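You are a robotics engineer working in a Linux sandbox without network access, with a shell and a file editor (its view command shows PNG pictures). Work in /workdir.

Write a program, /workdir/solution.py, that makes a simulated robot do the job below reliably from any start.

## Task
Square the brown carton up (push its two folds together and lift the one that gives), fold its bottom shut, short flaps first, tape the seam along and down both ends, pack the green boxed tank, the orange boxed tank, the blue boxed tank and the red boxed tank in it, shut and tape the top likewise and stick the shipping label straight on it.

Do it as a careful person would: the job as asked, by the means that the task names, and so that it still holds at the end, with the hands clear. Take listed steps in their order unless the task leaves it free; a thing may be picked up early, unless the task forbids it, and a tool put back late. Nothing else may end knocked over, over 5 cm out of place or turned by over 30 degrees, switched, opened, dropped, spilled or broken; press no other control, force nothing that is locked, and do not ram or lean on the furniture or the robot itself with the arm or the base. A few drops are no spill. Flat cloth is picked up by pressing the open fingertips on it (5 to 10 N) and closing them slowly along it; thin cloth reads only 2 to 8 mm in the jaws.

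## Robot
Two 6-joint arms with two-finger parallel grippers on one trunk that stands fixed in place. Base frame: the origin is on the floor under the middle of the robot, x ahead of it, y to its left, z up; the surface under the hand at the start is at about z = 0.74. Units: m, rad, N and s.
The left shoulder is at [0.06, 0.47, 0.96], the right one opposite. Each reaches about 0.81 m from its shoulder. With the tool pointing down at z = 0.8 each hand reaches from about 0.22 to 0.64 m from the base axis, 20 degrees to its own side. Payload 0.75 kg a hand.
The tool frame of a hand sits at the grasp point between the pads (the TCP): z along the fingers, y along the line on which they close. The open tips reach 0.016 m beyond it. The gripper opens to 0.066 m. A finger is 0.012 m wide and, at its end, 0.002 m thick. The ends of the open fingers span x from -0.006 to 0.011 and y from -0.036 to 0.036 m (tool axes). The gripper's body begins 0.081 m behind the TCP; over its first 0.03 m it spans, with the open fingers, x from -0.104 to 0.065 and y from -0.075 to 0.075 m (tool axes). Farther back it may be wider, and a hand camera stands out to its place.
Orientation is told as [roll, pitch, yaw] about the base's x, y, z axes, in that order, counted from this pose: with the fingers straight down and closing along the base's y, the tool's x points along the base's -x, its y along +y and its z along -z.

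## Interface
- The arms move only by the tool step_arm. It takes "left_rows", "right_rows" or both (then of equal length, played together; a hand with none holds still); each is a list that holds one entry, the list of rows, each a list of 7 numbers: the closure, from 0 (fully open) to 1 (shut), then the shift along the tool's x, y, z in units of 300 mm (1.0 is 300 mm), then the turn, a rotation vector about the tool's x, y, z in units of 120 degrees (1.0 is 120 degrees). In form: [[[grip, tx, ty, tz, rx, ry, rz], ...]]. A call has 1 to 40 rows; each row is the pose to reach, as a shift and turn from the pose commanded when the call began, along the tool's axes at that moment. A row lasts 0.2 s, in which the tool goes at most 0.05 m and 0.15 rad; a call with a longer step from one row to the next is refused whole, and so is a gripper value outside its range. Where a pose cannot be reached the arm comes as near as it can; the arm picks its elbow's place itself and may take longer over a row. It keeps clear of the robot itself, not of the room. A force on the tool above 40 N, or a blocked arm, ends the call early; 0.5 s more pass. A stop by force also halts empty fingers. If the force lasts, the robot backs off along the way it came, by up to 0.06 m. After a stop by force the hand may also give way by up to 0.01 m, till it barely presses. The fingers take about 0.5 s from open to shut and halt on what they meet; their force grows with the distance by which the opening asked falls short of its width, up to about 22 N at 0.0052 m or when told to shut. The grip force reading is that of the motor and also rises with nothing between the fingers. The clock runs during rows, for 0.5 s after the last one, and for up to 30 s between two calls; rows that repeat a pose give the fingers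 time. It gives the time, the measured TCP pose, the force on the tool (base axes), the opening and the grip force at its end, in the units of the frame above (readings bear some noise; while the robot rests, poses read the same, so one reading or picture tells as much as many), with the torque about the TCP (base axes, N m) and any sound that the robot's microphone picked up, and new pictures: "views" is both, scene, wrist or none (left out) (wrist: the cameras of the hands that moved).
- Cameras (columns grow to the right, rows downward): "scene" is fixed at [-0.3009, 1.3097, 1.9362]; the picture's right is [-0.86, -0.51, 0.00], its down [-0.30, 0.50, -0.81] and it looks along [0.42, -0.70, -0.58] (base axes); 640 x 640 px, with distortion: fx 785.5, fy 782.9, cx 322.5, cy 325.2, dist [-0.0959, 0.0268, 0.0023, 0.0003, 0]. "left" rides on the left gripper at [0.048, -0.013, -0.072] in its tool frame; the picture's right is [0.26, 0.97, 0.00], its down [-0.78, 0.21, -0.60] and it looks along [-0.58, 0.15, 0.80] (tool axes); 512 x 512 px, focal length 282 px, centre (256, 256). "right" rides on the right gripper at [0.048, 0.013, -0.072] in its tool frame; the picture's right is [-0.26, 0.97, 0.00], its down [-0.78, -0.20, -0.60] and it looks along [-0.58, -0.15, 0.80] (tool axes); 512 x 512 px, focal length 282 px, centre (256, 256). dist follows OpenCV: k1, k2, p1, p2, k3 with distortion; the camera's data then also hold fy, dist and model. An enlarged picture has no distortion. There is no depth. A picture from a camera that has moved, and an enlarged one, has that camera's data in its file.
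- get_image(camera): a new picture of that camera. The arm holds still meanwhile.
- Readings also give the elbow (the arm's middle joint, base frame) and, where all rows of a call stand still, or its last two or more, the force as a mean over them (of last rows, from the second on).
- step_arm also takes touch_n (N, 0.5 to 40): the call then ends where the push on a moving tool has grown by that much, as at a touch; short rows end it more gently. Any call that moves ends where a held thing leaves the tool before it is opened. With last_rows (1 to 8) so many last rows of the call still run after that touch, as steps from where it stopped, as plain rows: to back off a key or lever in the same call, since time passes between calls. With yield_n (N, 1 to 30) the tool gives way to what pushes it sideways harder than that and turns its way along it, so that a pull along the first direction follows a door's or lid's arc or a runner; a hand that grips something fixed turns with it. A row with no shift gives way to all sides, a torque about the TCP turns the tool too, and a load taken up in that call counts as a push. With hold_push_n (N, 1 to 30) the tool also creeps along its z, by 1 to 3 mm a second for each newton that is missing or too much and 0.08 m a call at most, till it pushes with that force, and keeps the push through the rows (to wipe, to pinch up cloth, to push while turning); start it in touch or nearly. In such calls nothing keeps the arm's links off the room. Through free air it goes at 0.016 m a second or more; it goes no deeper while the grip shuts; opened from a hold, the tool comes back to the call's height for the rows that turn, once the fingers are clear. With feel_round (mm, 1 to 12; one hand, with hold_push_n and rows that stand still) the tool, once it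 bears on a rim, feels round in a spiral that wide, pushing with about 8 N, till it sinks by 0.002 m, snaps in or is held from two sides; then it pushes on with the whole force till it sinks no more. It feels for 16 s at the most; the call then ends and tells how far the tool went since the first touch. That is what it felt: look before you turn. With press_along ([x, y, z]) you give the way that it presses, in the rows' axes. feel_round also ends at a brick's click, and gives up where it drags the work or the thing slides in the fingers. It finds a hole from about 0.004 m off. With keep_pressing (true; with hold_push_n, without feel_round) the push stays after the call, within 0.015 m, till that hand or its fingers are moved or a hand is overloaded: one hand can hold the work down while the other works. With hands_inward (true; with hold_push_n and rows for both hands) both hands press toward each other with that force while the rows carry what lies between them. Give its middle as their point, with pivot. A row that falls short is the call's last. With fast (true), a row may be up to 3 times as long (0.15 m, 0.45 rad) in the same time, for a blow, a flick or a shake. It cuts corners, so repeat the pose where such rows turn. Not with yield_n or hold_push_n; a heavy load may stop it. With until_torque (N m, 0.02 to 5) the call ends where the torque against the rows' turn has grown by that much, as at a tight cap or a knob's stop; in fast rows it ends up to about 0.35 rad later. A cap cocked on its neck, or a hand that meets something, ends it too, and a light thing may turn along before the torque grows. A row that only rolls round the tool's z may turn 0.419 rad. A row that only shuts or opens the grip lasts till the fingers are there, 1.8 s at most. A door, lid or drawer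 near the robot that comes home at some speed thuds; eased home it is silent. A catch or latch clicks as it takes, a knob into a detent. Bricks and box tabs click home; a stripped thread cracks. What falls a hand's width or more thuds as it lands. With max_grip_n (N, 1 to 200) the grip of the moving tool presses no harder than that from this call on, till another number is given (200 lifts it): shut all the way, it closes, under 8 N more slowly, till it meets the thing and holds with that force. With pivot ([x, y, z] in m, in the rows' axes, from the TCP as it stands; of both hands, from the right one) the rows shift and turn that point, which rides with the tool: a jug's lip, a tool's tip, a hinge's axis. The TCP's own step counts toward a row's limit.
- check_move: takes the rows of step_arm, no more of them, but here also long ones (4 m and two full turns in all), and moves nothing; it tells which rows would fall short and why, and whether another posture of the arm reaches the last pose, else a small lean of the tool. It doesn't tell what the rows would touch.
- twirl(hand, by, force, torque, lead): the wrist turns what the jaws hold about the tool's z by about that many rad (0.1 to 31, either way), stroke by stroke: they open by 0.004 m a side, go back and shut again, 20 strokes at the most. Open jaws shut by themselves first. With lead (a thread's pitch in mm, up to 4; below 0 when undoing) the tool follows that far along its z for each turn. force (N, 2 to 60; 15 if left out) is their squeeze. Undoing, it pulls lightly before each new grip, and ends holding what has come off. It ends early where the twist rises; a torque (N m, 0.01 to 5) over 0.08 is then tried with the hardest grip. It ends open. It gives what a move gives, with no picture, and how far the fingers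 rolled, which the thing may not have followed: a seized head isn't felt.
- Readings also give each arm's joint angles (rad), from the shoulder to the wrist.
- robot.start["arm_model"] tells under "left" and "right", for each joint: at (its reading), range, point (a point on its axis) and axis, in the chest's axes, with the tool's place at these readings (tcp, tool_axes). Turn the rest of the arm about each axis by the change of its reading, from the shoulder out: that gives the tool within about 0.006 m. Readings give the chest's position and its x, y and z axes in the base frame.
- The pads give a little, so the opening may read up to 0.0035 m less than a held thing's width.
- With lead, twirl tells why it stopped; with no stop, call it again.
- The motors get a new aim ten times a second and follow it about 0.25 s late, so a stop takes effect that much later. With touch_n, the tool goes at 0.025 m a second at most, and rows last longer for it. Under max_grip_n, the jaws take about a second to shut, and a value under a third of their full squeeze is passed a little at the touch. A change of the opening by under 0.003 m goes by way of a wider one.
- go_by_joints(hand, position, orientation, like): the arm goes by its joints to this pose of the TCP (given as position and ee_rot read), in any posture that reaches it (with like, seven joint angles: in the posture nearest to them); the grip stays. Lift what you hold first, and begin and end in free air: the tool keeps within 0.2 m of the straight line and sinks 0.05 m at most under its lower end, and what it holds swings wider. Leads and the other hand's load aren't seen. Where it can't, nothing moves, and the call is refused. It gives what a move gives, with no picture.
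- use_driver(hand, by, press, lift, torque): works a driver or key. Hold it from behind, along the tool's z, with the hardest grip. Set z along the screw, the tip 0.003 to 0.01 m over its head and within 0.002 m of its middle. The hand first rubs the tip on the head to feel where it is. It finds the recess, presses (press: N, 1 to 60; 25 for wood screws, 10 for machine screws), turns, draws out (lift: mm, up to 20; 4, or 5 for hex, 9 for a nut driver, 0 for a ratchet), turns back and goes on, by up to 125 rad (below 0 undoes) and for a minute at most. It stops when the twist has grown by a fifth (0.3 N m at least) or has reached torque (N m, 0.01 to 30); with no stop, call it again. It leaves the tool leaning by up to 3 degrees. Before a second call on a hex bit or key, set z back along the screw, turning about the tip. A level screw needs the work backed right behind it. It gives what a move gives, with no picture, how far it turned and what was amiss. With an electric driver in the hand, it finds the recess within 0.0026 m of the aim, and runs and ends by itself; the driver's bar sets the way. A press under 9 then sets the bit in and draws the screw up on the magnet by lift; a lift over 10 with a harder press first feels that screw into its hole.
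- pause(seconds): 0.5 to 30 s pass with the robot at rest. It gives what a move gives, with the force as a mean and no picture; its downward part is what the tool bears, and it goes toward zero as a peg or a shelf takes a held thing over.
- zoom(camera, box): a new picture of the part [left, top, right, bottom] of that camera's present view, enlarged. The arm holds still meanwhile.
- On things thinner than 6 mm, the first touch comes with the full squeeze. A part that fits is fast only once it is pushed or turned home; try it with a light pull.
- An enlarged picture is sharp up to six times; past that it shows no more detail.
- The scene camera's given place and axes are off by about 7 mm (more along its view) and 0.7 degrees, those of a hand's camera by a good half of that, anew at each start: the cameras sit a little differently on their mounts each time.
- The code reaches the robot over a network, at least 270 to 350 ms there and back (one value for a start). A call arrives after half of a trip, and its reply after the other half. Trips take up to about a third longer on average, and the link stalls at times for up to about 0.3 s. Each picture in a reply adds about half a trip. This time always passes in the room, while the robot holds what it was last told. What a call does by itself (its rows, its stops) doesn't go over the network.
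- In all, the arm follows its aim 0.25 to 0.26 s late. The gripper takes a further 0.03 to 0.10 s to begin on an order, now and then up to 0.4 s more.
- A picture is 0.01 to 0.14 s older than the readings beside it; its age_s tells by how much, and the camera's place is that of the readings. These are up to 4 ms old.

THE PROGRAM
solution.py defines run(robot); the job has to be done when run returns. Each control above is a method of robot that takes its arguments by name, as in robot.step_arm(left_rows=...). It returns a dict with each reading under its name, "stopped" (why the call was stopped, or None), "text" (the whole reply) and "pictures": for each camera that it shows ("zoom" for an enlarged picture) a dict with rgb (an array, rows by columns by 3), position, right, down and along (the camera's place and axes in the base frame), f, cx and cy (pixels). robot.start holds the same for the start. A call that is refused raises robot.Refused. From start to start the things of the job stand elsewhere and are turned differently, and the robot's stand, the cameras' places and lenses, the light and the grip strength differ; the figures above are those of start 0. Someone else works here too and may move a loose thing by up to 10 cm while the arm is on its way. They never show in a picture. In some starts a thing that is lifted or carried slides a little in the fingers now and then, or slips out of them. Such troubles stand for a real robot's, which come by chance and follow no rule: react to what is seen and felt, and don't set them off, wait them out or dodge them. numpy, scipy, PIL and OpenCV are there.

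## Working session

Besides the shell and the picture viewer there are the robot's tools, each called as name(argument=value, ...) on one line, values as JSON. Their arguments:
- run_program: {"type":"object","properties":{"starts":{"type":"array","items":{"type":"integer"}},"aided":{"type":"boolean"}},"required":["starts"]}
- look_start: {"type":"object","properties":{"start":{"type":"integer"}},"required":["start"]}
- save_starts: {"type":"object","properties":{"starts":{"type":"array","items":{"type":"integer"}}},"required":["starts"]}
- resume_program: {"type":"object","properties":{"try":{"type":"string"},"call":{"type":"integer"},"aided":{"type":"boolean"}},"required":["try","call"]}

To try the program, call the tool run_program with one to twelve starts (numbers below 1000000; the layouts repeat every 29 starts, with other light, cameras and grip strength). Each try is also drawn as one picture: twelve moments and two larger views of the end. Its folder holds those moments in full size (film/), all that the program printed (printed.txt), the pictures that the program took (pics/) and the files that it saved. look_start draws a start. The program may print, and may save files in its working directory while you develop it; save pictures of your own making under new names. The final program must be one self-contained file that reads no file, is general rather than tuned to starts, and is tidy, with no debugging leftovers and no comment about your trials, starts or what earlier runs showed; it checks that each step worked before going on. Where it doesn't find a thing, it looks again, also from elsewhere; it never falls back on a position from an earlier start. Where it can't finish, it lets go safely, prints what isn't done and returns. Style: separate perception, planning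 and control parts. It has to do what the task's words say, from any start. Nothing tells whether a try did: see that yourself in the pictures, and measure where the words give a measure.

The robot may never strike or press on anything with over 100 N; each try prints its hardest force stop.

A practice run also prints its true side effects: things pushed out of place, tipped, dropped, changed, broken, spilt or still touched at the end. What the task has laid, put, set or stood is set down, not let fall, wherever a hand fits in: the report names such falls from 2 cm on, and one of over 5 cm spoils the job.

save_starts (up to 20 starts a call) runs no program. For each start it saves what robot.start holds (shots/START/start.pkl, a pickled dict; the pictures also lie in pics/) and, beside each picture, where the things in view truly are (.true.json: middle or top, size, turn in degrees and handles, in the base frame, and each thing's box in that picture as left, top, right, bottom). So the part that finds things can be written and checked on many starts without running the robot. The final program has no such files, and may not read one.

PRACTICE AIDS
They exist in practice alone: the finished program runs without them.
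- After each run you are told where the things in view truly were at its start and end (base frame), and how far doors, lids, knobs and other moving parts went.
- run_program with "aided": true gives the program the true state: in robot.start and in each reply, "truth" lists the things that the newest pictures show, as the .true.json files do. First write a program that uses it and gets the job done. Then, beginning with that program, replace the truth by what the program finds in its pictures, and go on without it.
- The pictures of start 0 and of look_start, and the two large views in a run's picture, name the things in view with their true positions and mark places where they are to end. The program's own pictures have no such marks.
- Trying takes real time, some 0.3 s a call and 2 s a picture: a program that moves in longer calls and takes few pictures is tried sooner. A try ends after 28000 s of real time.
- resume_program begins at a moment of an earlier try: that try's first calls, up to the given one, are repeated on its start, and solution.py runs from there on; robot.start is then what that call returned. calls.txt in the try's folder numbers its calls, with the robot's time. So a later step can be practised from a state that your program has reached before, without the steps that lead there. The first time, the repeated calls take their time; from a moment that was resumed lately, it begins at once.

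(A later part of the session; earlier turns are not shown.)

View /tmp/m.png

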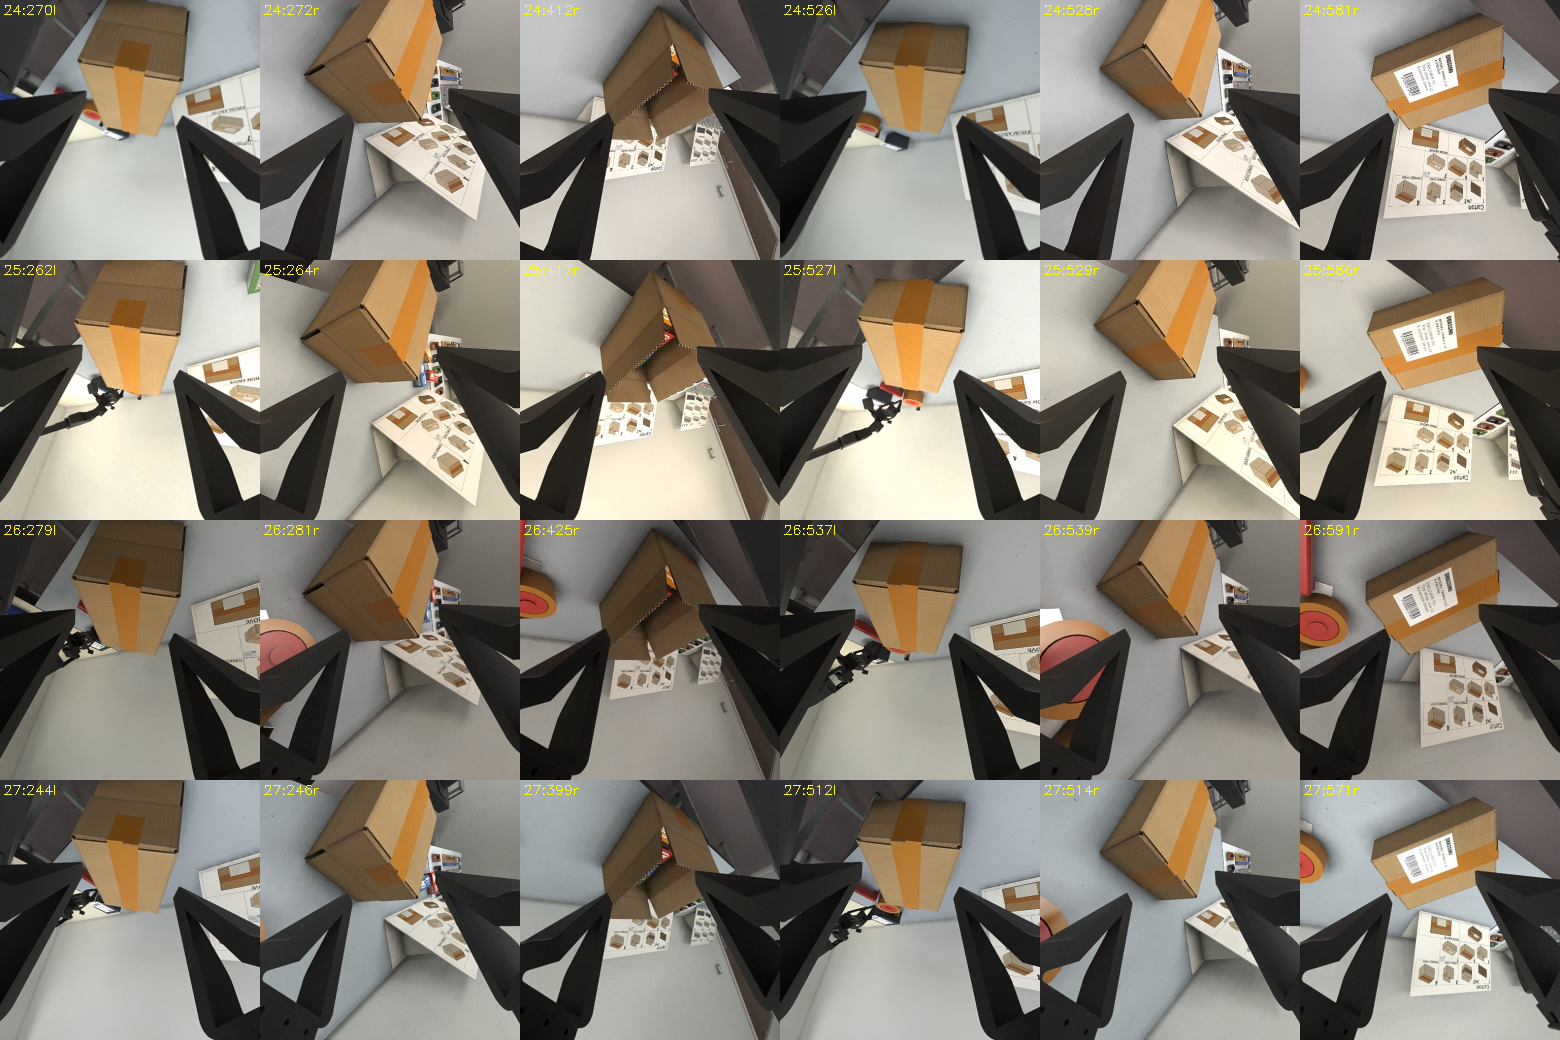

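run_program(starts=[28,49,116,118,121,123,126,129,132])

```text
start 28: the program ran to its end; ended at 1099 s after 508 calls; force stops 0; side effects: none; picture: runs/076_start28/film.png
truly, at the start (base frame, m): brown carton middle [0.461, 0.011, 0.742], turned -82.0 degrees; boxed tank middle [0.45, 0.231, 0.761], turned 54.0 degrees; brown carton inside top [0.417, 0.005, 0.823], turned -82.0 degrees; boxed tank middle [0.449, 0.369, 0.761], turned 129.0 degrees; boxed tank middle [0.593, 0.264, 0.761], turned 17.0 degrees; boxed tank middle [0.583, 0.392, 0.761], turned 14.0 degrees; shipping label middle [0.614, -0.515, 0.815], turned -96.0 degrees; brown carton front bottom flap middle [0.37, -0.001, 0.742], turned to 0.0 degrees (shut 90.0, open 0.0); brown carton left bottom flap middle [0.368, 0.044, 0.748], turned to 0.0 degrees (shut 90.0, open 0.0); brown carton back bottom flap middle [0.392, -0.16, 0.751], turned to 0.0 degrees (shut 90.0, open 0.0); spray mask middle [0.475, 0.57, 0.754], turned -89.0 degrees; brown carton left wall middle [0.455, 0.056, 0.748], turned to 2.0 degrees (shut 90.0, open 0.0); spray mask middle [0.545, 0.57, 0.754], turned -88.0 degrees; brown carton back wall middle [0.483, -0.147, 0.751], turned to 178.0 degrees (shut 90.0, open 0.0); brown carton left top flap middle [0.541, 0.068, 0.748], turned to 0.0 degrees (shut 90.0, open 0.0); spray mask middle [0.615, 0.57, 0.754], turned -92.0 degrees
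truly, at the end (base frame, m): brown carton middle [0.363, -0.136, 0.792], turned 136.0 degrees; shipping label middle [0.407, -0.115, 0.845], turned 46.0 degrees; spray mask middle [0.475, 0.57, 0.754], turned -89.0 degrees; spray mask middle [0.545, 0.57, 0.754], turned -88.0 degrees; green t-shirt middle [0.351, -0.805, 0.778], its own corners (two of the hem, then the upper outer ends) [[0.381, -0.827, 0.745], [0.323, -0.817, 0.745], [0.256, -0.836, 0.745], [0.401, -0.761, 0.745]], the middle of its top edge [0.316, -0.8, 0.804], 18% lying open; spacer sleeve middle [0.459, 0.775, 0.764], turned 90.0 degrees
truly, parts that move: brown carton front bottom flap turns from 90 (shut) to 0 (open) degrees: 0 at the start, -1.6 to 90.3 on the way, 90 at the end; brown carton left bottom flap turns from 90 (shut) to 0 (open) degrees: 0 at the start, 0 to 126.1 on the way, 89.7 at the end; brown carton back bottom flap turns from 90 (shut) to 0 (open) degrees: 0 at the start, 0 to 90.3 on the way, 90 at the end; brown carton left wall turns from 90 (shut) to 0 (open) degrees: 2 at the start, 2 to 135 on the way, 87.8 at the end; brown carton back wall turns from 90 (shut) to 0 (open) degrees: 178 at the start, 45 to 178 on the way, 92.2 at the end; brown carton left top flap turns from 90 (shut) to 0 (open) degrees: 0 at the start, 0 to 123.4 on the way, 89.9 at the end; brown carton front top flap turns from 90 (shut) to 0 (open) degrees: 0 at the start, -33.2 to 90.3 on the way, 90.2 at the end; brown carton back top flap turns from 90 (shut) to 0 (open) degrees: 0 at the start, -34.7 to 90.3 on the way, 90.1 at the end
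The carton is packed, taped and labelled.

start 49: the program ran to its end; ended at 1167 s after 556 calls; force stops 0; side effects: none; picture: runs/076_start49/film.png
truly, at the start (base frame, m): brown carton middle [0.441, 0.056, 0.742], turned -83.0 degrees; boxed tank middle [0.482, 0.342, 0.761], turned -44.0 degrees; brown carton inside top [0.397, 0.05, 0.823], turned -83.0 degrees; boxed tank middle [0.33, 0.36, 0.761], turned -4.0 degrees; boxed tank middle [0.484, 0.231, 0.761], turned 178.0 degrees; boxed tank middle [0.465, 0.449, 0.761], turned -9.0 degrees; shipping label middle [0.594, -0.471, 0.815], turned -83.0 degrees; brown carton back bottom flap middle [0.369, -0.114, 0.751], turned to 0.0 degrees (shut 90.0, open 0.0); brown carton right bottom flap middle [0.378, -0.158, 0.745], turned to -0.0 degrees (shut 90.0, open 0.0); brown carton back wall middle [0.459, -0.103, 0.751], turned to 178.0 degrees (shut 90.0, open 0.0); brown carton front bottom flap middle [0.35, 0.045, 0.742], turned to 0.0 degrees (shut 90.0, open 0.0); brown carton left bottom flap middle [0.349, 0.09, 0.748], turned to 0.0 degrees (shut 90.0, open 0.0); brown carton left wall middle [0.436, 0.1, 0.748], turned to 2.0 degrees (shut 90.0, open 0.0); leaflet middle [0.688, 0.256, 0.873], turned -90.0 degrees; brown carton back top flap middle [0.55, -0.093, 0.751], turned to 0.0 degrees (shut 90.0, open 0.0); brown carton left top flap middle [0.523, 0.11, 0.748], turned to 0.0 degrees (shut 90.0, open 0.0)
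truly, at the end (base frame, m): brown carton middle [0.35, -0.13, 0.792], turned 135.0 degrees; shipping label middle [0.396, -0.111, 0.845], turned 44.0 degrees; spray mask middle [0.375, 0.62, 0.754], turned -89.0 degrees; spray mask middle [0.445, 0.62, 0.754], turned -88.0 degrees; spray mask middle [0.515, 0.62, 0.754], turned -92.0 degrees; green t-shirt middle [0.251, -0.754, 0.778], its own corners (two of the hem, then the upper outer ends) [[0.281, -0.777, 0.745], [0.223, -0.767, 0.745], [0.157, -0.786, 0.745], [0.302, -0.711, 0.745]], the middle of its top edge [0.216, -0.75, 0.804], 18% lying open; red tape gun middle [0.439, -0.296, 0.769], turned -4.0 degrees; label feeder middle [0.62, -0.468, 0.777], turned -83.0 degrees; shirt basket middle [0.24, -0.76, 0.77], turned 0.0 degrees
truly, parts that move: brown carton back bottom flap turns from 90 (shut) to 0 (open) degrees: 0 at the start, -1 to 90.3 on the way, 90 at the end; brown carton right bottom flap turns from 90 (shut) to 0 (open) degrees: -0 at the start, -0 to 127.6 on the way, 89.7 at the end; brown carton back wall turns from 90 (shut) to 0 (open) degrees: 178 at the start, 45 to 178 on the way, 92.4 at the end; brown carton front bottom flap turns from 90 (shut) to 0 (open) degrees: 0 at the start, -1.9 to 90.3 on the way, 90 at the end; brown carton left bottom flap turns from 90 (shut) to 0 (open) degrees: 0 at the start, 0 to 125.3 on the way, 89.7 at the end; brown carton left wall turns from 90 (shut) to 0 (open) degrees: 2 at the start, 2 to 135 on the way, 87.6 at the end; brown carton back top flap turns from 90 (shut) to 0 (open) degrees: 0 at the start, -34 to 90.3 on the way, 90.1 at the end; brown carton left top flap turns from 90 (shut) to 0 (open) degrees: 0 at the start,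 -0.4 to 123.9 on the way, 89.9 at the end
The carton is packed, taped and labelled.

start 116: the program ran to its end; ended at 1097 s after 515 calls; force stops 0; side effects: none; picture: runs/076_start116/film.png
truly, at the start (base frame, m): brown carton middle [0.44, 0.07, 0.742], turned -90.0 degrees; boxed tank middle [0.35, 0.275, 0.761], turned 3.0 degrees; brown carton inside top [0.395, 0.07, 0.823], turned -90.0 degrees; boxed tank middle [0.32, 0.394, 0.761], turned 75.0 degrees; boxed tank middle [0.482, 0.33, 0.761], turned 173.0 degrees; boxed tank middle [0.459, 0.461, 0.761], turned 29.0 degrees; shipping label middle [0.555, -0.45, 0.815], turned -90.0 degrees; brown carton back bottom flap middle [0.349, -0.09, 0.751], turned to 0.0 degrees (shut 90.0, open 0.0); brown carton back wall middle [0.44, -0.09, 0.751], turned to 178.0 degrees (shut 90.0, open 0.0); brown carton right bottom flap middle [0.353, -0.135, 0.745], turned to -0.0 degrees (shut 90.0, open 0.0); brown carton front bottom flap middle [0.349, 0.07, 0.742], turned to 0.0 degrees (shut 90.0, open 0.0); brown carton left bottom flap middle [0.353, 0.115, 0.748], turned to 0.0 degrees (shut 90.0, open 0.0); brown carton left wall middle [0.44, 0.115, 0.748], turned to 2.0 degrees (shut 90.0, open 0.0); brown carton back top flap middle [0.531, -0.09, 0.751], turned to 0.0 degrees (shut 90.0, open 0.0); brown carton front top flap middle [0.531, 0.07, 0.742], turned to 0.0 degrees (shut 90.0, open 0.0); brown carton left top flap middle [0.527, 0.115, 0.748], turned to 0.0 degrees (shut 90.0, open 0.0)
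truly, at the end (base frame, m): brown carton middle [0.355, -0.131, 0.792], turned 137.0 degrees; shipping label middle [0.402, -0.11, 0.845], turned 45.0 degrees; spray mask middle [0.375, 0.62, 0.754], turned -89.0 degrees; spray mask middle [0.445, 0.62, 0.754], turned -88.0 degrees; spray mask middle [0.515, 0.62, 0.754], turned -92.0 degrees; label feeder middle [0.581, -0.45, 0.777], turned -90.0 degrees; green t-shirt middle [0.251, -0.754, 0.778], its own corners (two of the hem, then the upper outer ends) [[0.281, -0.777, 0.745], [0.223, -0.767, 0.745], [0.157, -0.786, 0.745], [0.302, -0.711, 0.745]], the middle of its top edge [0.216, -0.75, 0.804], 18% lying open; red tape gun middle [0.463, -0.324, 0.769], turned 0.0 degrees; shirt basket middle [0.24, -0.76, 0.77], turned 0.0 degrees
truly, parts that move: brown carton back bottom flap turns from 90 (shut) to 0 (open) degrees: 0 at the start, 0 to 90.3 on the way, 90 at the end; brown carton back wall turns from 90 (shut) to 0 (open) degrees: 178 at the start, 46.6 to 178 on the way, 92.4 at the end; brown carton right bottom flap turns from 90 (shut) to 0 (open) degrees: -0 at the start, -0 to 127.2 on the way, 89.7 at the end; brown carton front bottom flap turns from 90 (shut) to 0 (open) degrees: 0 at the start, -1.3 to 90.3 on the way, 90 at the end; brown carton left bottom flap turns from 90 (shut) to 0 (open) degrees: 0 at the start, 0 to 125.4 on the way, 89.7 at the end; brown carton left wall turns from 90 (shut) to 0 (open) degrees: 2 at the start, 2 to 133.4 on the way, 87.6 at the end; brown carton back top flap turns from 90 (shut) to 0 (open) degrees: 0 at the start, -32.4 to 90.3 on the way, 90.1 at the end; brown carton front top flap turns from 90 (shut) to 0 (open) degrees: 0 at the start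, -34.2 to 90.3 on the way, 90.2 at the end
The carton is packed, taped and labelled.

start 118: the program ran to its end; ended at 1154 s after 522 calls; force stops 0; side effects: none; picture: runs/076_start118/film.png
truly, at the start (base frame, m): brown carton middle [0.462, 0.035, 0.742], turned -101.0 degrees; boxed tank middle [0.369, 0.257, 0.761], turned -93.0 degrees; brown carton inside top [0.419, 0.043, 0.823], turned -101.0 degrees; boxed tank middle [0.403, 0.398, 0.761], turned -126.0 degrees; boxed tank middle [0.48, 0.229, 0.761], turned -20.0 degrees; boxed tank middle [0.527, 0.382, 0.761], turned 98.0 degrees; shipping label middle [0.596, -0.482, 0.815], turned -89.0 degrees; brown carton back bottom flap middle [0.343, -0.105, 0.751], turned to 0.0 degrees (shut 90.0, open 0.0); brown carton left bottom flap middle [0.385, 0.095, 0.748], turned to 0.0 degrees (shut 90.0, open 0.0); brown carton front bottom flap middle [0.373, 0.052, 0.742], turned to 0.0 degrees (shut 90.0, open 0.0); brown carton back wall middle [0.432, -0.122, 0.751], turned to 178.0 degrees (shut 90.0, open 0.0); brown carton left wall middle [0.471, 0.079, 0.748], turned to 2.0 degrees (shut 90.0, open 0.0); brown carton back top flap middle [0.522, -0.14, 0.751], turned to 0.0 degrees (shut 90.0, open 0.0); brown carton left top flap middle [0.557, 0.063, 0.748], turned to 0.0 degrees (shut 90.0, open 0.0); brown carton front top flap middle [0.552, 0.018, 0.742], turned to 0.0 degrees (shut 90.0, open 0.0); leaflet middle [0.734, 0.26, 0.873], turned -90.0 degrees
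truly, at the end (base frame, m): brown carton middle [0.348, -0.134, 0.792], turned 137.0 degrees; shipping label middle [0.393, -0.114, 0.845], turned 47.0 degrees; spray mask middle [0.425, 0.62, 0.754], turned -89.0 degrees; spray mask middle [0.495, 0.62, 0.754], turned -88.0 degrees; green t-shirt middle [0.301, -0.754, 0.778], its own corners (two of the hem, then the upper outer ends) [[0.331, -0.777, 0.745], [0.273, -0.767, 0.745], [0.207, -0.786, 0.745], [0.352, -0.711, 0.745]], the middle of its top edge [0.266, -0.75, 0.804], 18% lying open; shirt basket middle [0.29, -0.76, 0.77], turned 0.0 degrees
truly, parts that move: brown carton back bottom flap turns from 90 (shut) to 0 (open) degrees: 0 at the start, 0 to 90.3 on the way, 90 at the end; brown carton left bottom flap turns from 90 (shut) to 0 (open) degrees: 0 at the start, -0.5 to 124.1 on the way, 89.7 at the end; brown carton front bottom flap turns from 90 (shut) to 0 (open) degrees: 0 at the start, -1.3 to 90.3 on the way, 90 at the end; brown carton back wall turns from 90 (shut) to 0 (open) degrees: 178 at the start, 45.7 to 178 on the way, 92.4 at the end; brown carton left wall turns from 90 (shut) to 0 (open) degrees: 2 at the start, 2 to 134.3 on the way, 87.6 at the end; brown carton back top flap turns from 90 (shut) to 0 (open) degrees: 0 at the start, -34.1 to 90.3 on the way, 90.1 at the end; brown carton left top flap turns from 90 (shut) to 0 (open) degrees: 0 at the start, 0 to 125.7 on the way, 89.9 at the end; brown carton front top flap turns from 90 (shut) to 0 (open) degrees: 0 at the start, -33.9 to 90.3 on the way, 90.2 at the end
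The carton is packed, taped and labelled.

start 121: the program ran to its end; ended at 1148 s after 526 calls; force stops 0; side effects: none; picture: runs/076_start121/film.png
truly, at the start (base frame, m): brown carton middle [0.362, 0.092, 0.742], turned -88.0 degrees; boxed tank middle [0.36, 0.294, 0.761], turned -15.0 degrees; brown carton inside top [0.317, 0.09, 0.823], turned -88.0 degrees; boxed tank middle [0.354, 0.436, 0.761], turned 13.0 degrees; boxed tank middle [0.508, 0.273, 0.761], turned -9.0 degrees; boxed tank middle [0.491, 0.422, 0.761], turned 113.0 degrees; brown carton back bottom flap middle [0.277, -0.071, 0.751], turned to 0.0 degrees (shut 90.0, open 0.0); brown carton back wall middle [0.369, -0.067, 0.751], turned to 178.0 degrees (shut 90.0, open 0.0); brown carton front bottom flap middle [0.271, 0.088, 0.742], turned to 0.0 degrees (shut 90.0, open 0.0); brown carton left bottom flap middle [0.273, 0.134, 0.748], turned to 0.0 degrees (shut 90.0, open 0.0); brown carton left wall middle [0.36, 0.137, 0.748], turned to 2.0 degrees (shut 90.0, open 0.0); brown carton back top flap middle [0.46, -0.064, 0.751], turned to 0.0 degrees (shut 90.0, open 0.0); brown carton front top flap middle [0.453, 0.096, 0.742], turned to 0.0 degrees (shut 90.0, open 0.0); brown carton left top flap middle [0.447, 0.141, 0.748], turned to 0.0 degrees (shut 90.0, open 0.0); spray mask middle [0.375, 0.62, 0.754], turned -89.0 degrees; spray mask middle [0.445, 0.62, 0.754], turned -88.0 degrees
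truly, at the end (base frame, m): brown carton middle [0.346, -0.134, 0.792], turned 137.0 degrees; shipping label middle [0.394, -0.115, 0.845], turned 46.0 degrees; spray mask middle [0.375, 0.62, 0.754], turned -89.0 degrees; label feeder middle [0.498, -0.463, 0.777], turned -103.0 degrees; spray mask middle [0.445, 0.62, 0.754], turned -88.0 degrees; spray mask middle [0.515, 0.62, 0.754], turned -92.0 degrees; green t-shirt middle [0.251, -0.755, 0.778], its own corners (two of the hem, then the upper outer ends) [[0.281, -0.777, 0.745], [0.223, -0.767, 0.745], [0.156, -0.786, 0.745], [0.301, -0.711, 0.745]], the middle of its top edge [0.216, -0.75, 0.804], 18% lying open; shirt basket middle [0.24, -0.76, 0.77], turned 0.0 degrees
truly, parts that move: brown carton back bottom flap turns from 90 (shut) to 0 (open) degrees: 0 at the start, -0.3 to 90.3 on the way, 90 at the end; brown carton back wall turns from 90 (shut) to 0 (open) degrees: 178 at the start, 45 to 178 on the way, 91.5 at the end; brown carton front bottom flap turns from 90 (shut) to 0 (open) degrees: 0 at the start, -1.3 to 90.3 on the way, 90 at the end; brown carton left bottom flap turns from 90 (shut) to 0 (open) degrees: 0 at the start, 0 to 125.7 on the way, 89.7 at the end; brown carton left wall turns from 90 (shut) to 0 (open) degrees: 2 at the start, 2 to 135 on the way, 88.5 at the end; brown carton back top flap turns from 90 (shut) to 0 (open) degrees: 0 at the start, -33 to 90.3 on the way, 90 at the end; brown carton front top flap turns from 90 (shut) to 0 (open) degrees: 0 at the start, -33.6 to 90.3 on the way, 90.2 at the end; brown carton left top flap turns from 90 (shut) to 0 (open) degrees: 0 at the start, 0 to 123.6 on the way, 89.9 at the end
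Setback: a hand has lost what it held.
The carton is packed, taped and labelled.

start 123: the program ran to its end; ended at 1087 s after 513 calls; force stops 0; side effects: none; picture: runs/076_start123/film.png
truly, at the start (base frame, m): brown carton middle [0.44, 0.07, 0.742], turned -90.0 degrees; boxed tank middle [0.35, 0.275, 0.761], turned 3.0 degrees; brown carton inside top [0.395, 0.07, 0.823], turned -90.0 degrees; boxed tank middle [0.305, 0.422, 0.761], turned 118.0 degrees; boxed tank middle [0.497, 0.275, 0.761], turned -3.0 degrees; boxed tank middle [0.497, 0.37, 0.761], turned 2.0 degrees; shipping label middle [0.555, -0.45, 0.815], turned -90.0 degrees; brown carton back bottom flap middle [0.349, -0.09, 0.751], turned to 0.0 degrees (shut 90.0, open 0.0); brown carton back wall middle [0.44, -0.09, 0.751], turned to 178.0 degrees (shut 90.0, open 0.0); brown carton front bottom flap middle [0.349, 0.07, 0.742], turned to 0.0 degrees (shut 90.0, open 0.0); brown carton left bottom flap middle [0.353, 0.115, 0.748], turned to 0.0 degrees (shut 90.0, open 0.0); brown carton back top flap middle [0.531, -0.09, 0.751], turned to 0.0 degrees (shut 90.0, open 0.0); brown carton left wall middle [0.44, 0.115, 0.748], turned to 2.0 degrees (shut 90.0, open 0.0); brown carton front top flap middle [0.531, 0.07, 0.742], turned to 0.0 degrees (shut 90.0, open 0.0); brown carton left top flap middle [0.527, 0.115, 0.748], turned to 0.0 degrees (shut 90.0, open 0.0); red tape gun middle [0.459, -0.316, 0.769], turned 2.0 degrees
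truly, at the end (base frame, m): brown carton middle [0.349, -0.126, 0.792], turned 138.0 degrees; shipping label middle [0.397, -0.106, 0.845], turned 48.0 degrees; spray mask middle [0.375, 0.62, 0.754], turned -89.0 degrees; spray mask middle [0.445, 0.62, 0.754], turned -88.0 degrees; spray mask middle [0.515, 0.62, 0.754], turned -92.0 degrees; green t-shirt middle [0.251, -0.755, 0.778], its own corners (two of the hem, then the upper outer ends) [[0.281, -0.777, 0.745], [0.223, -0.767, 0.745], [0.156, -0.786, 0.745], [0.301, -0.711, 0.745]], the middle of its top edge [0.216, -0.75, 0.804], 18% lying open; label feeder middle [0.581, -0.45, 0.777], turned -90.0 degrees; red tape gun middle [0.462, -0.318, 0.769], turned 2.0 degrees; shirt basket middle [0.24, -0.76, 0.77], turned 0.0 degrees
truly, parts that move: brown carton back bottom flap turns from 90 (shut) to 0 (open) degrees: 0 at the start, -0.1 to 90.3 on the way, 90 at the end; brown carton back wall turns from 90 (shut) to 0 (open) degrees: 178 at the start, 45 to 178 on the way, 92.2 at the end; brown carton front bottom flap turns from 90 (shut) to 0 (open) degrees: 0 at the start, -1.3 to 90.3 on the way, 90 at the end; brown carton left bottom flap turns from 90 (shut) to 0 (open) degrees: 0 at the start, -0.1 to 127.1 on the way, 89.7 at the end; brown carton back top flap turns from 90 (shut) to 0 (open) degrees: 0 at the start, -33.3 to 90.3 on the way, 90.1 at the end; brown carton left wall turns from 90 (shut) to 0 (open) degrees: 2 at the start, 2 to 135 on the way, 87.8 at the end; brown carton front top flap turns from 90 (shut) to 0 (open) degrees: 0 at the start, -34 to 90.3 on the way, 90.1 at the end; brown carton left top flap turns from 90 (shut) to 0 (open) degrees: 0 at the start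, 0 to 126 on the way, 89.9 at the end
The carton is packed, taped and labelled.

start 126: the program ran to its end; ended at 1209 s after 581 calls; force stops 0; side effects: none; picture: runs/076_start126/film.png
truly, at the start (base frame, m): brown carton middle [0.444, -0.12, 0.742], turned -80.0 degrees; boxed tank middle [0.363, 0.107, 0.761], turned 116.0 degrees; brown carton inside top [0.4, -0.128, 0.823], turned -80.0 degrees; boxed tank middle [0.339, 0.251, 0.761], turned 113.0 degrees; boxed tank middle [0.51, 0.085, 0.761], turned -20.0 degrees; boxed tank middle [0.501, 0.21, 0.761], turned -116.0 degrees; shipping label middle [0.66, -0.533, 0.815], turned -85.0 degrees; brown carton back wall middle [0.471, -0.277, 0.751], turned to 178.0 degrees (shut 90.0, open 0.0); brown carton back bottom flap middle [0.381, -0.293, 0.751], turned to 0.0 degrees (shut 90.0, open 0.0); brown carton front bottom flap middle [0.354, -0.136, 0.742], turned to 0.0 degrees (shut 90.0, open 0.0); brown carton back top flap middle [0.561, -0.262, 0.751], turned to 0.0 degrees (shut 90.0, open 0.0); brown carton left wall middle [0.436, -0.075, 0.748], turned to 2.0 degrees (shut 90.0, open 0.0); brown carton left bottom flap middle [0.35, -0.091, 0.748], turned to 0.0 degrees (shut 90.0, open 0.0); brown carton front top flap middle [0.534, -0.104, 0.742], turned to 0.0 degrees (shut 90.0, open 0.0); brown carton left top flap middle [0.522, -0.06, 0.748], turned to 0.0 degrees (shut 90.0, open 0.0); red tape gun middle [0.428, -0.48, 0.769], turned 3.0 degrees
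truly, at the end (base frame, m): brown carton middle [0.348, -0.131, 0.792], turned 137.0 degrees; shipping label middle [0.392, -0.11, 0.845], turned 47.0 degrees; red tape gun middle [0.435, -0.495, 0.769], turned -16.0 degrees; spray mask middle [0.375, 0.47, 0.754], turned -89.0 degrees; spray mask middle [0.445, 0.47, 0.754], turned -88.0 degrees; spacer sleeve middle [0.359, 0.675, 0.764], turned 90.0 degrees; spray mask middle [0.515, 0.47, 0.754], turned -92.0 degrees; spray mask middle [0.585, 0.47, 0.754], turned -90.0 degrees
truly, parts that move: brown carton back wall turns from 90 (shut) to 0 (open) degrees: 178 at the start, 45 to 178 on the way, 92.4 at the end; brown carton back bottom flap turns from 90 (shut) to 0 (open) degrees: 0 at the start, 0 to 90.3 on the way, 90 at the end; brown carton front bottom flap turns from 90 (shut) to 0 (open) degrees: 0 at the start, -1.3 to 90.3 on the way, 90 at the end; brown carton back top flap turns from 90 (shut) to 0 (open) degrees: 0 at the start, -34.6 to 90.3 on the way, 90.1 at the end; brown carton left wall turns from 90 (shut) to 0 (open) degrees: 2 at the start, 2 to 135 on the way, 87.6 at the end; brown carton left bottom flap turns from 90 (shut) to 0 (open) degrees: 0 at the start, -0.2 to 126.4 on the way, 89.7 at the end; brown carton front top flap turns from 90 (shut) to 0 (open) degrees: 0 at the start, -32.9 to 90.3 on the way, 90.2 at the end; brown carton left top flap turns from 90 (shut) to 0 (open) degrees: 0 at the start, -0.1 to 126 on the way, 89.9 at the end
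Setback: a hand has lost what it held.
The carton is packed, taped and labelled.

start 129: the program ran to its end; ended at 1185 s after 534 calls; force stops 0; side effects: none; picture: runs/076_start129/film.png
truly, at the start (base frame, m): brown carton middle [0.423, -0.003, 0.742], turned -87.0 degrees; boxed tank middle [0.368, 0.202, 0.761], turned 86.0 degrees; brown carton inside top [0.379, -0.005, 0.823], turned -87.0 degrees; boxed tank middle [0.348, 0.344, 0.761], turned 31.0 degrees; boxed tank middle [0.499, 0.198, 0.761], turned 163.0 degrees; boxed tank middle [0.463, 0.34, 0.761], turned -90.0 degrees; brown carton back bottom flap middle [0.34, -0.167, 0.751], turned to 0.0 degrees (shut 90.0, open 0.0); brown carton back wall middle [0.431, -0.163, 0.751], turned to 178.0 degrees (shut 90.0, open 0.0); brown carton front bottom flap middle [0.332, -0.007, 0.742], turned to 0.0 degrees (shut 90.0, open 0.0); brown carton left bottom flap middle [0.334, 0.038, 0.748], turned to 0.0 degrees (shut 90.0, open 0.0); brown carton left wall middle [0.421, 0.042, 0.748], turned to 2.0 degrees (shut 90.0, open 0.0); brown carton back top flap middle [0.523, -0.158, 0.751], turned to 0.0 degrees (shut 90.0, open 0.0); brown carton left top flap middle [0.509, 0.047, 0.748], turned to 0.0 degrees (shut 90.0, open 0.0); brown carton front top flap middle [0.515, 0.002, 0.742], turned to 0.0 degrees (shut 90.0, open 0.0); leaflet middle [0.686, 0.22, 0.873], turned -90.0 degrees; red tape gun middle [0.482, -0.347, 0.769], turned -3.0 degrees
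truly, at the end (base frame, m): brown carton middle [0.349, -0.131, 0.792], turned 137.0 degrees; shipping label middle [0.395, -0.116, 0.845], turned 46.0 degrees; spray mask middle [0.375, 0.57, 0.754], turned -89.0 degrees; label feeder middle [0.492, -0.519, 0.777], turned -85.0 degrees; spray mask middle [0.445, 0.57, 0.754], turned -88.0 degrees; spray mask middle [0.515, 0.57, 0.754], turned -92.0 degrees; red tape gun middle [0.496, -0.34, 0.769], turned -2.0 degrees; spray mask middle [0.585, 0.57, 0.754], turned -90.0 degrees
truly, parts that move: brown carton back bottom flap turns from 90 (shut) to 0 (open) degrees: 0 at the start, 0 to 90.3 on the way, 90 at the end; brown carton back wall turns from 90 (shut) to 0 (open) degrees: 178 at the start, 45 to 178 on the way, 92.4 at the end; brown carton front bottom flap turns from 90 (shut) to 0 (open) degrees: 0 at the start, -1.3 to 90.3 on the way, 90 at the end; brown carton left bottom flap turns from 90 (shut) to 0 (open) degrees: 0 at the start, -0.3 to 126.7 on the way, 89.7 at the end; brown carton left wall turns from 90 (shut) to 0 (open) degrees: 2 at the start, 2 to 135 on the way, 87.6 at the end; brown carton back top flap turns from 90 (shut) to 0 (open) degrees: 0 at the start, -31.7 to 90.3 on the way, 90 at the end; brown carton left top flap turns from 90 (shut) to 0 (open) degrees: 0 at the start, 0 to 125.1 on the way, 89.9 at the end; brown carton front top flap turns from 90 (shut) to 0 (open) degrees: 0 at the start, -34.1 to 90.3 on the way, 90.2 at the end
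The carton is packed, taped and labelled.

start 132: the program ran to its end; ended at 1167 s after 557 calls; force stops 0; side effects: none; picture: runs/076_start132/film.png
truly, at the start (base frame, m): boxed tank middle [0.357, 0.273, 0.761], turned -12.0 degrees; brown carton inside top [0.314, 0.045, 0.823], turned -76.0 degrees; boxed tank middle [0.366, 0.408, 0.761], turned 89.0 degrees; boxed tank middle [0.498, 0.264, 0.761], turned 5.0 degrees; boxed tank middle [0.497, 0.388, 0.761], turned -107.0 degrees; shipping label middle [0.592, -0.463, 0.815], turned -100.0 degrees; brown carton back wall middle [0.396, -0.099, 0.751], turned to 178.0 degrees (shut 90.0, open 0.0); brown carton front bottom flap middle [0.269, 0.034, 0.742], turned to 0.0 degrees (shut 90.0, open 0.0); brown carton left wall middle [0.347, 0.1, 0.748], turned to 2.0 degrees (shut 90.0, open 0.0); brown carton back bottom flap middle [0.307, -0.121, 0.751], turned to 0.0 degrees (shut 90.0, open 0.0); brown carton left bottom flap middle [0.262, 0.079, 0.748], turned to 0.0 degrees (shut 90.0, open 0.0); leaflet middle [0.684, 0.26, 0.873], turned -90.0 degrees; brown carton front top flap middle [0.446, 0.078, 0.742], turned to 0.0 degrees (shut 90.0, open 0.0); brown carton back top flap middle [0.484, -0.078, 0.751], turned to 0.0 degrees (shut 90.0, open 0.0); brown carton left top flap middle [0.432, 0.12, 0.748], turned to 0.0 degrees (shut 90.0, open 0.0); spray mask middle [0.445, 0.62, 0.754], turned -88.0 degrees
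truly, at the end (base frame, m): brown carton middle [0.358, -0.12, 0.792], turned 137.0 degrees; shipping label middle [0.403, -0.102, 0.845], turned 47.0 degrees; spray mask middle [0.375, 0.62, 0.754], turned -89.0 degrees; spray mask middle [0.445, 0.62, 0.754], turned -88.0 degrees; spray mask middle [0.515, 0.62, 0.754], turned -92.0 degrees; green t-shirt middle [0.251, -0.755, 0.778], its own corners (two of the hem, then the upper outer ends) [[0.281, -0.777, 0.745], [0.223, -0.767, 0.745], [0.156, -0.786, 0.745], [0.301, -0.711, 0.745]], the middle of its top edge [0.216, -0.75, 0.804], 18% lying open; shirt basket middle [0.24, -0.76, 0.77], turned 0.0 degrees; label feeder middle [0.618, -0.468, 0.777], turned -100.0 degrees
truly, parts that move: brown carton back wall turns from 90 (shut) to 0 (open) degrees: 178 at the start, 45 to 178 on the way, 92.2 at the end; brown carton front bottom flap turns from 90 (shut) to 0 (open) degrees: 0 at the start, -1.4 to 90.3 on the way, 90 at the end; brown carton left wall turns from 90 (shut) to 0 (open) degrees: 2 at the start, 2 to 135 on the way, 87.8 at the end; brown carton back bottom flap turns from 90 (shut) to 0 (open) degrees: 0 at the start, -0.1 to 90.3 on the way, 90 at the end; brown carton left bottom flap turns from 90 (shut) to 0 (open) degrees: 0 at the start, 0 to 125.9 on the way, 89.7 at the end; brown carton front top flap turns from 90 (shut) to 0 (open) degrees: 0 at the start, -34.6 to 90.3 on the way, 90.1 at the end; brown carton back top flap turns from 90 (shut) to 0 (open) degrees: 0 at the start, -32.6 to 90.3 on the way, 90 at the end; brown carton left top flap turns from 90 (shut) to 0 (open) degrees: 0 at the start, 0 to 122.2 on the way, 89.9 at the end
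The carton is packed, taped and labelled.
```

```bash
cd /workdir && cp -r src old/src_076 && cp solution.py old/solution_076.py && S=230 ./ver.py 076 28 49 116 118 121 && cp /tmp/m.png /tmp/m1.png && S=230 ./ver.py 076 123 126 129 132
```

```text
28 [250, 510]
49 [295, 563]
116 [256, 521]
118 [252, 526]
121 [246, 528]
123 [248, 516]
126 [320, 585]
129 [276, 537]
132 [314, 567]
```

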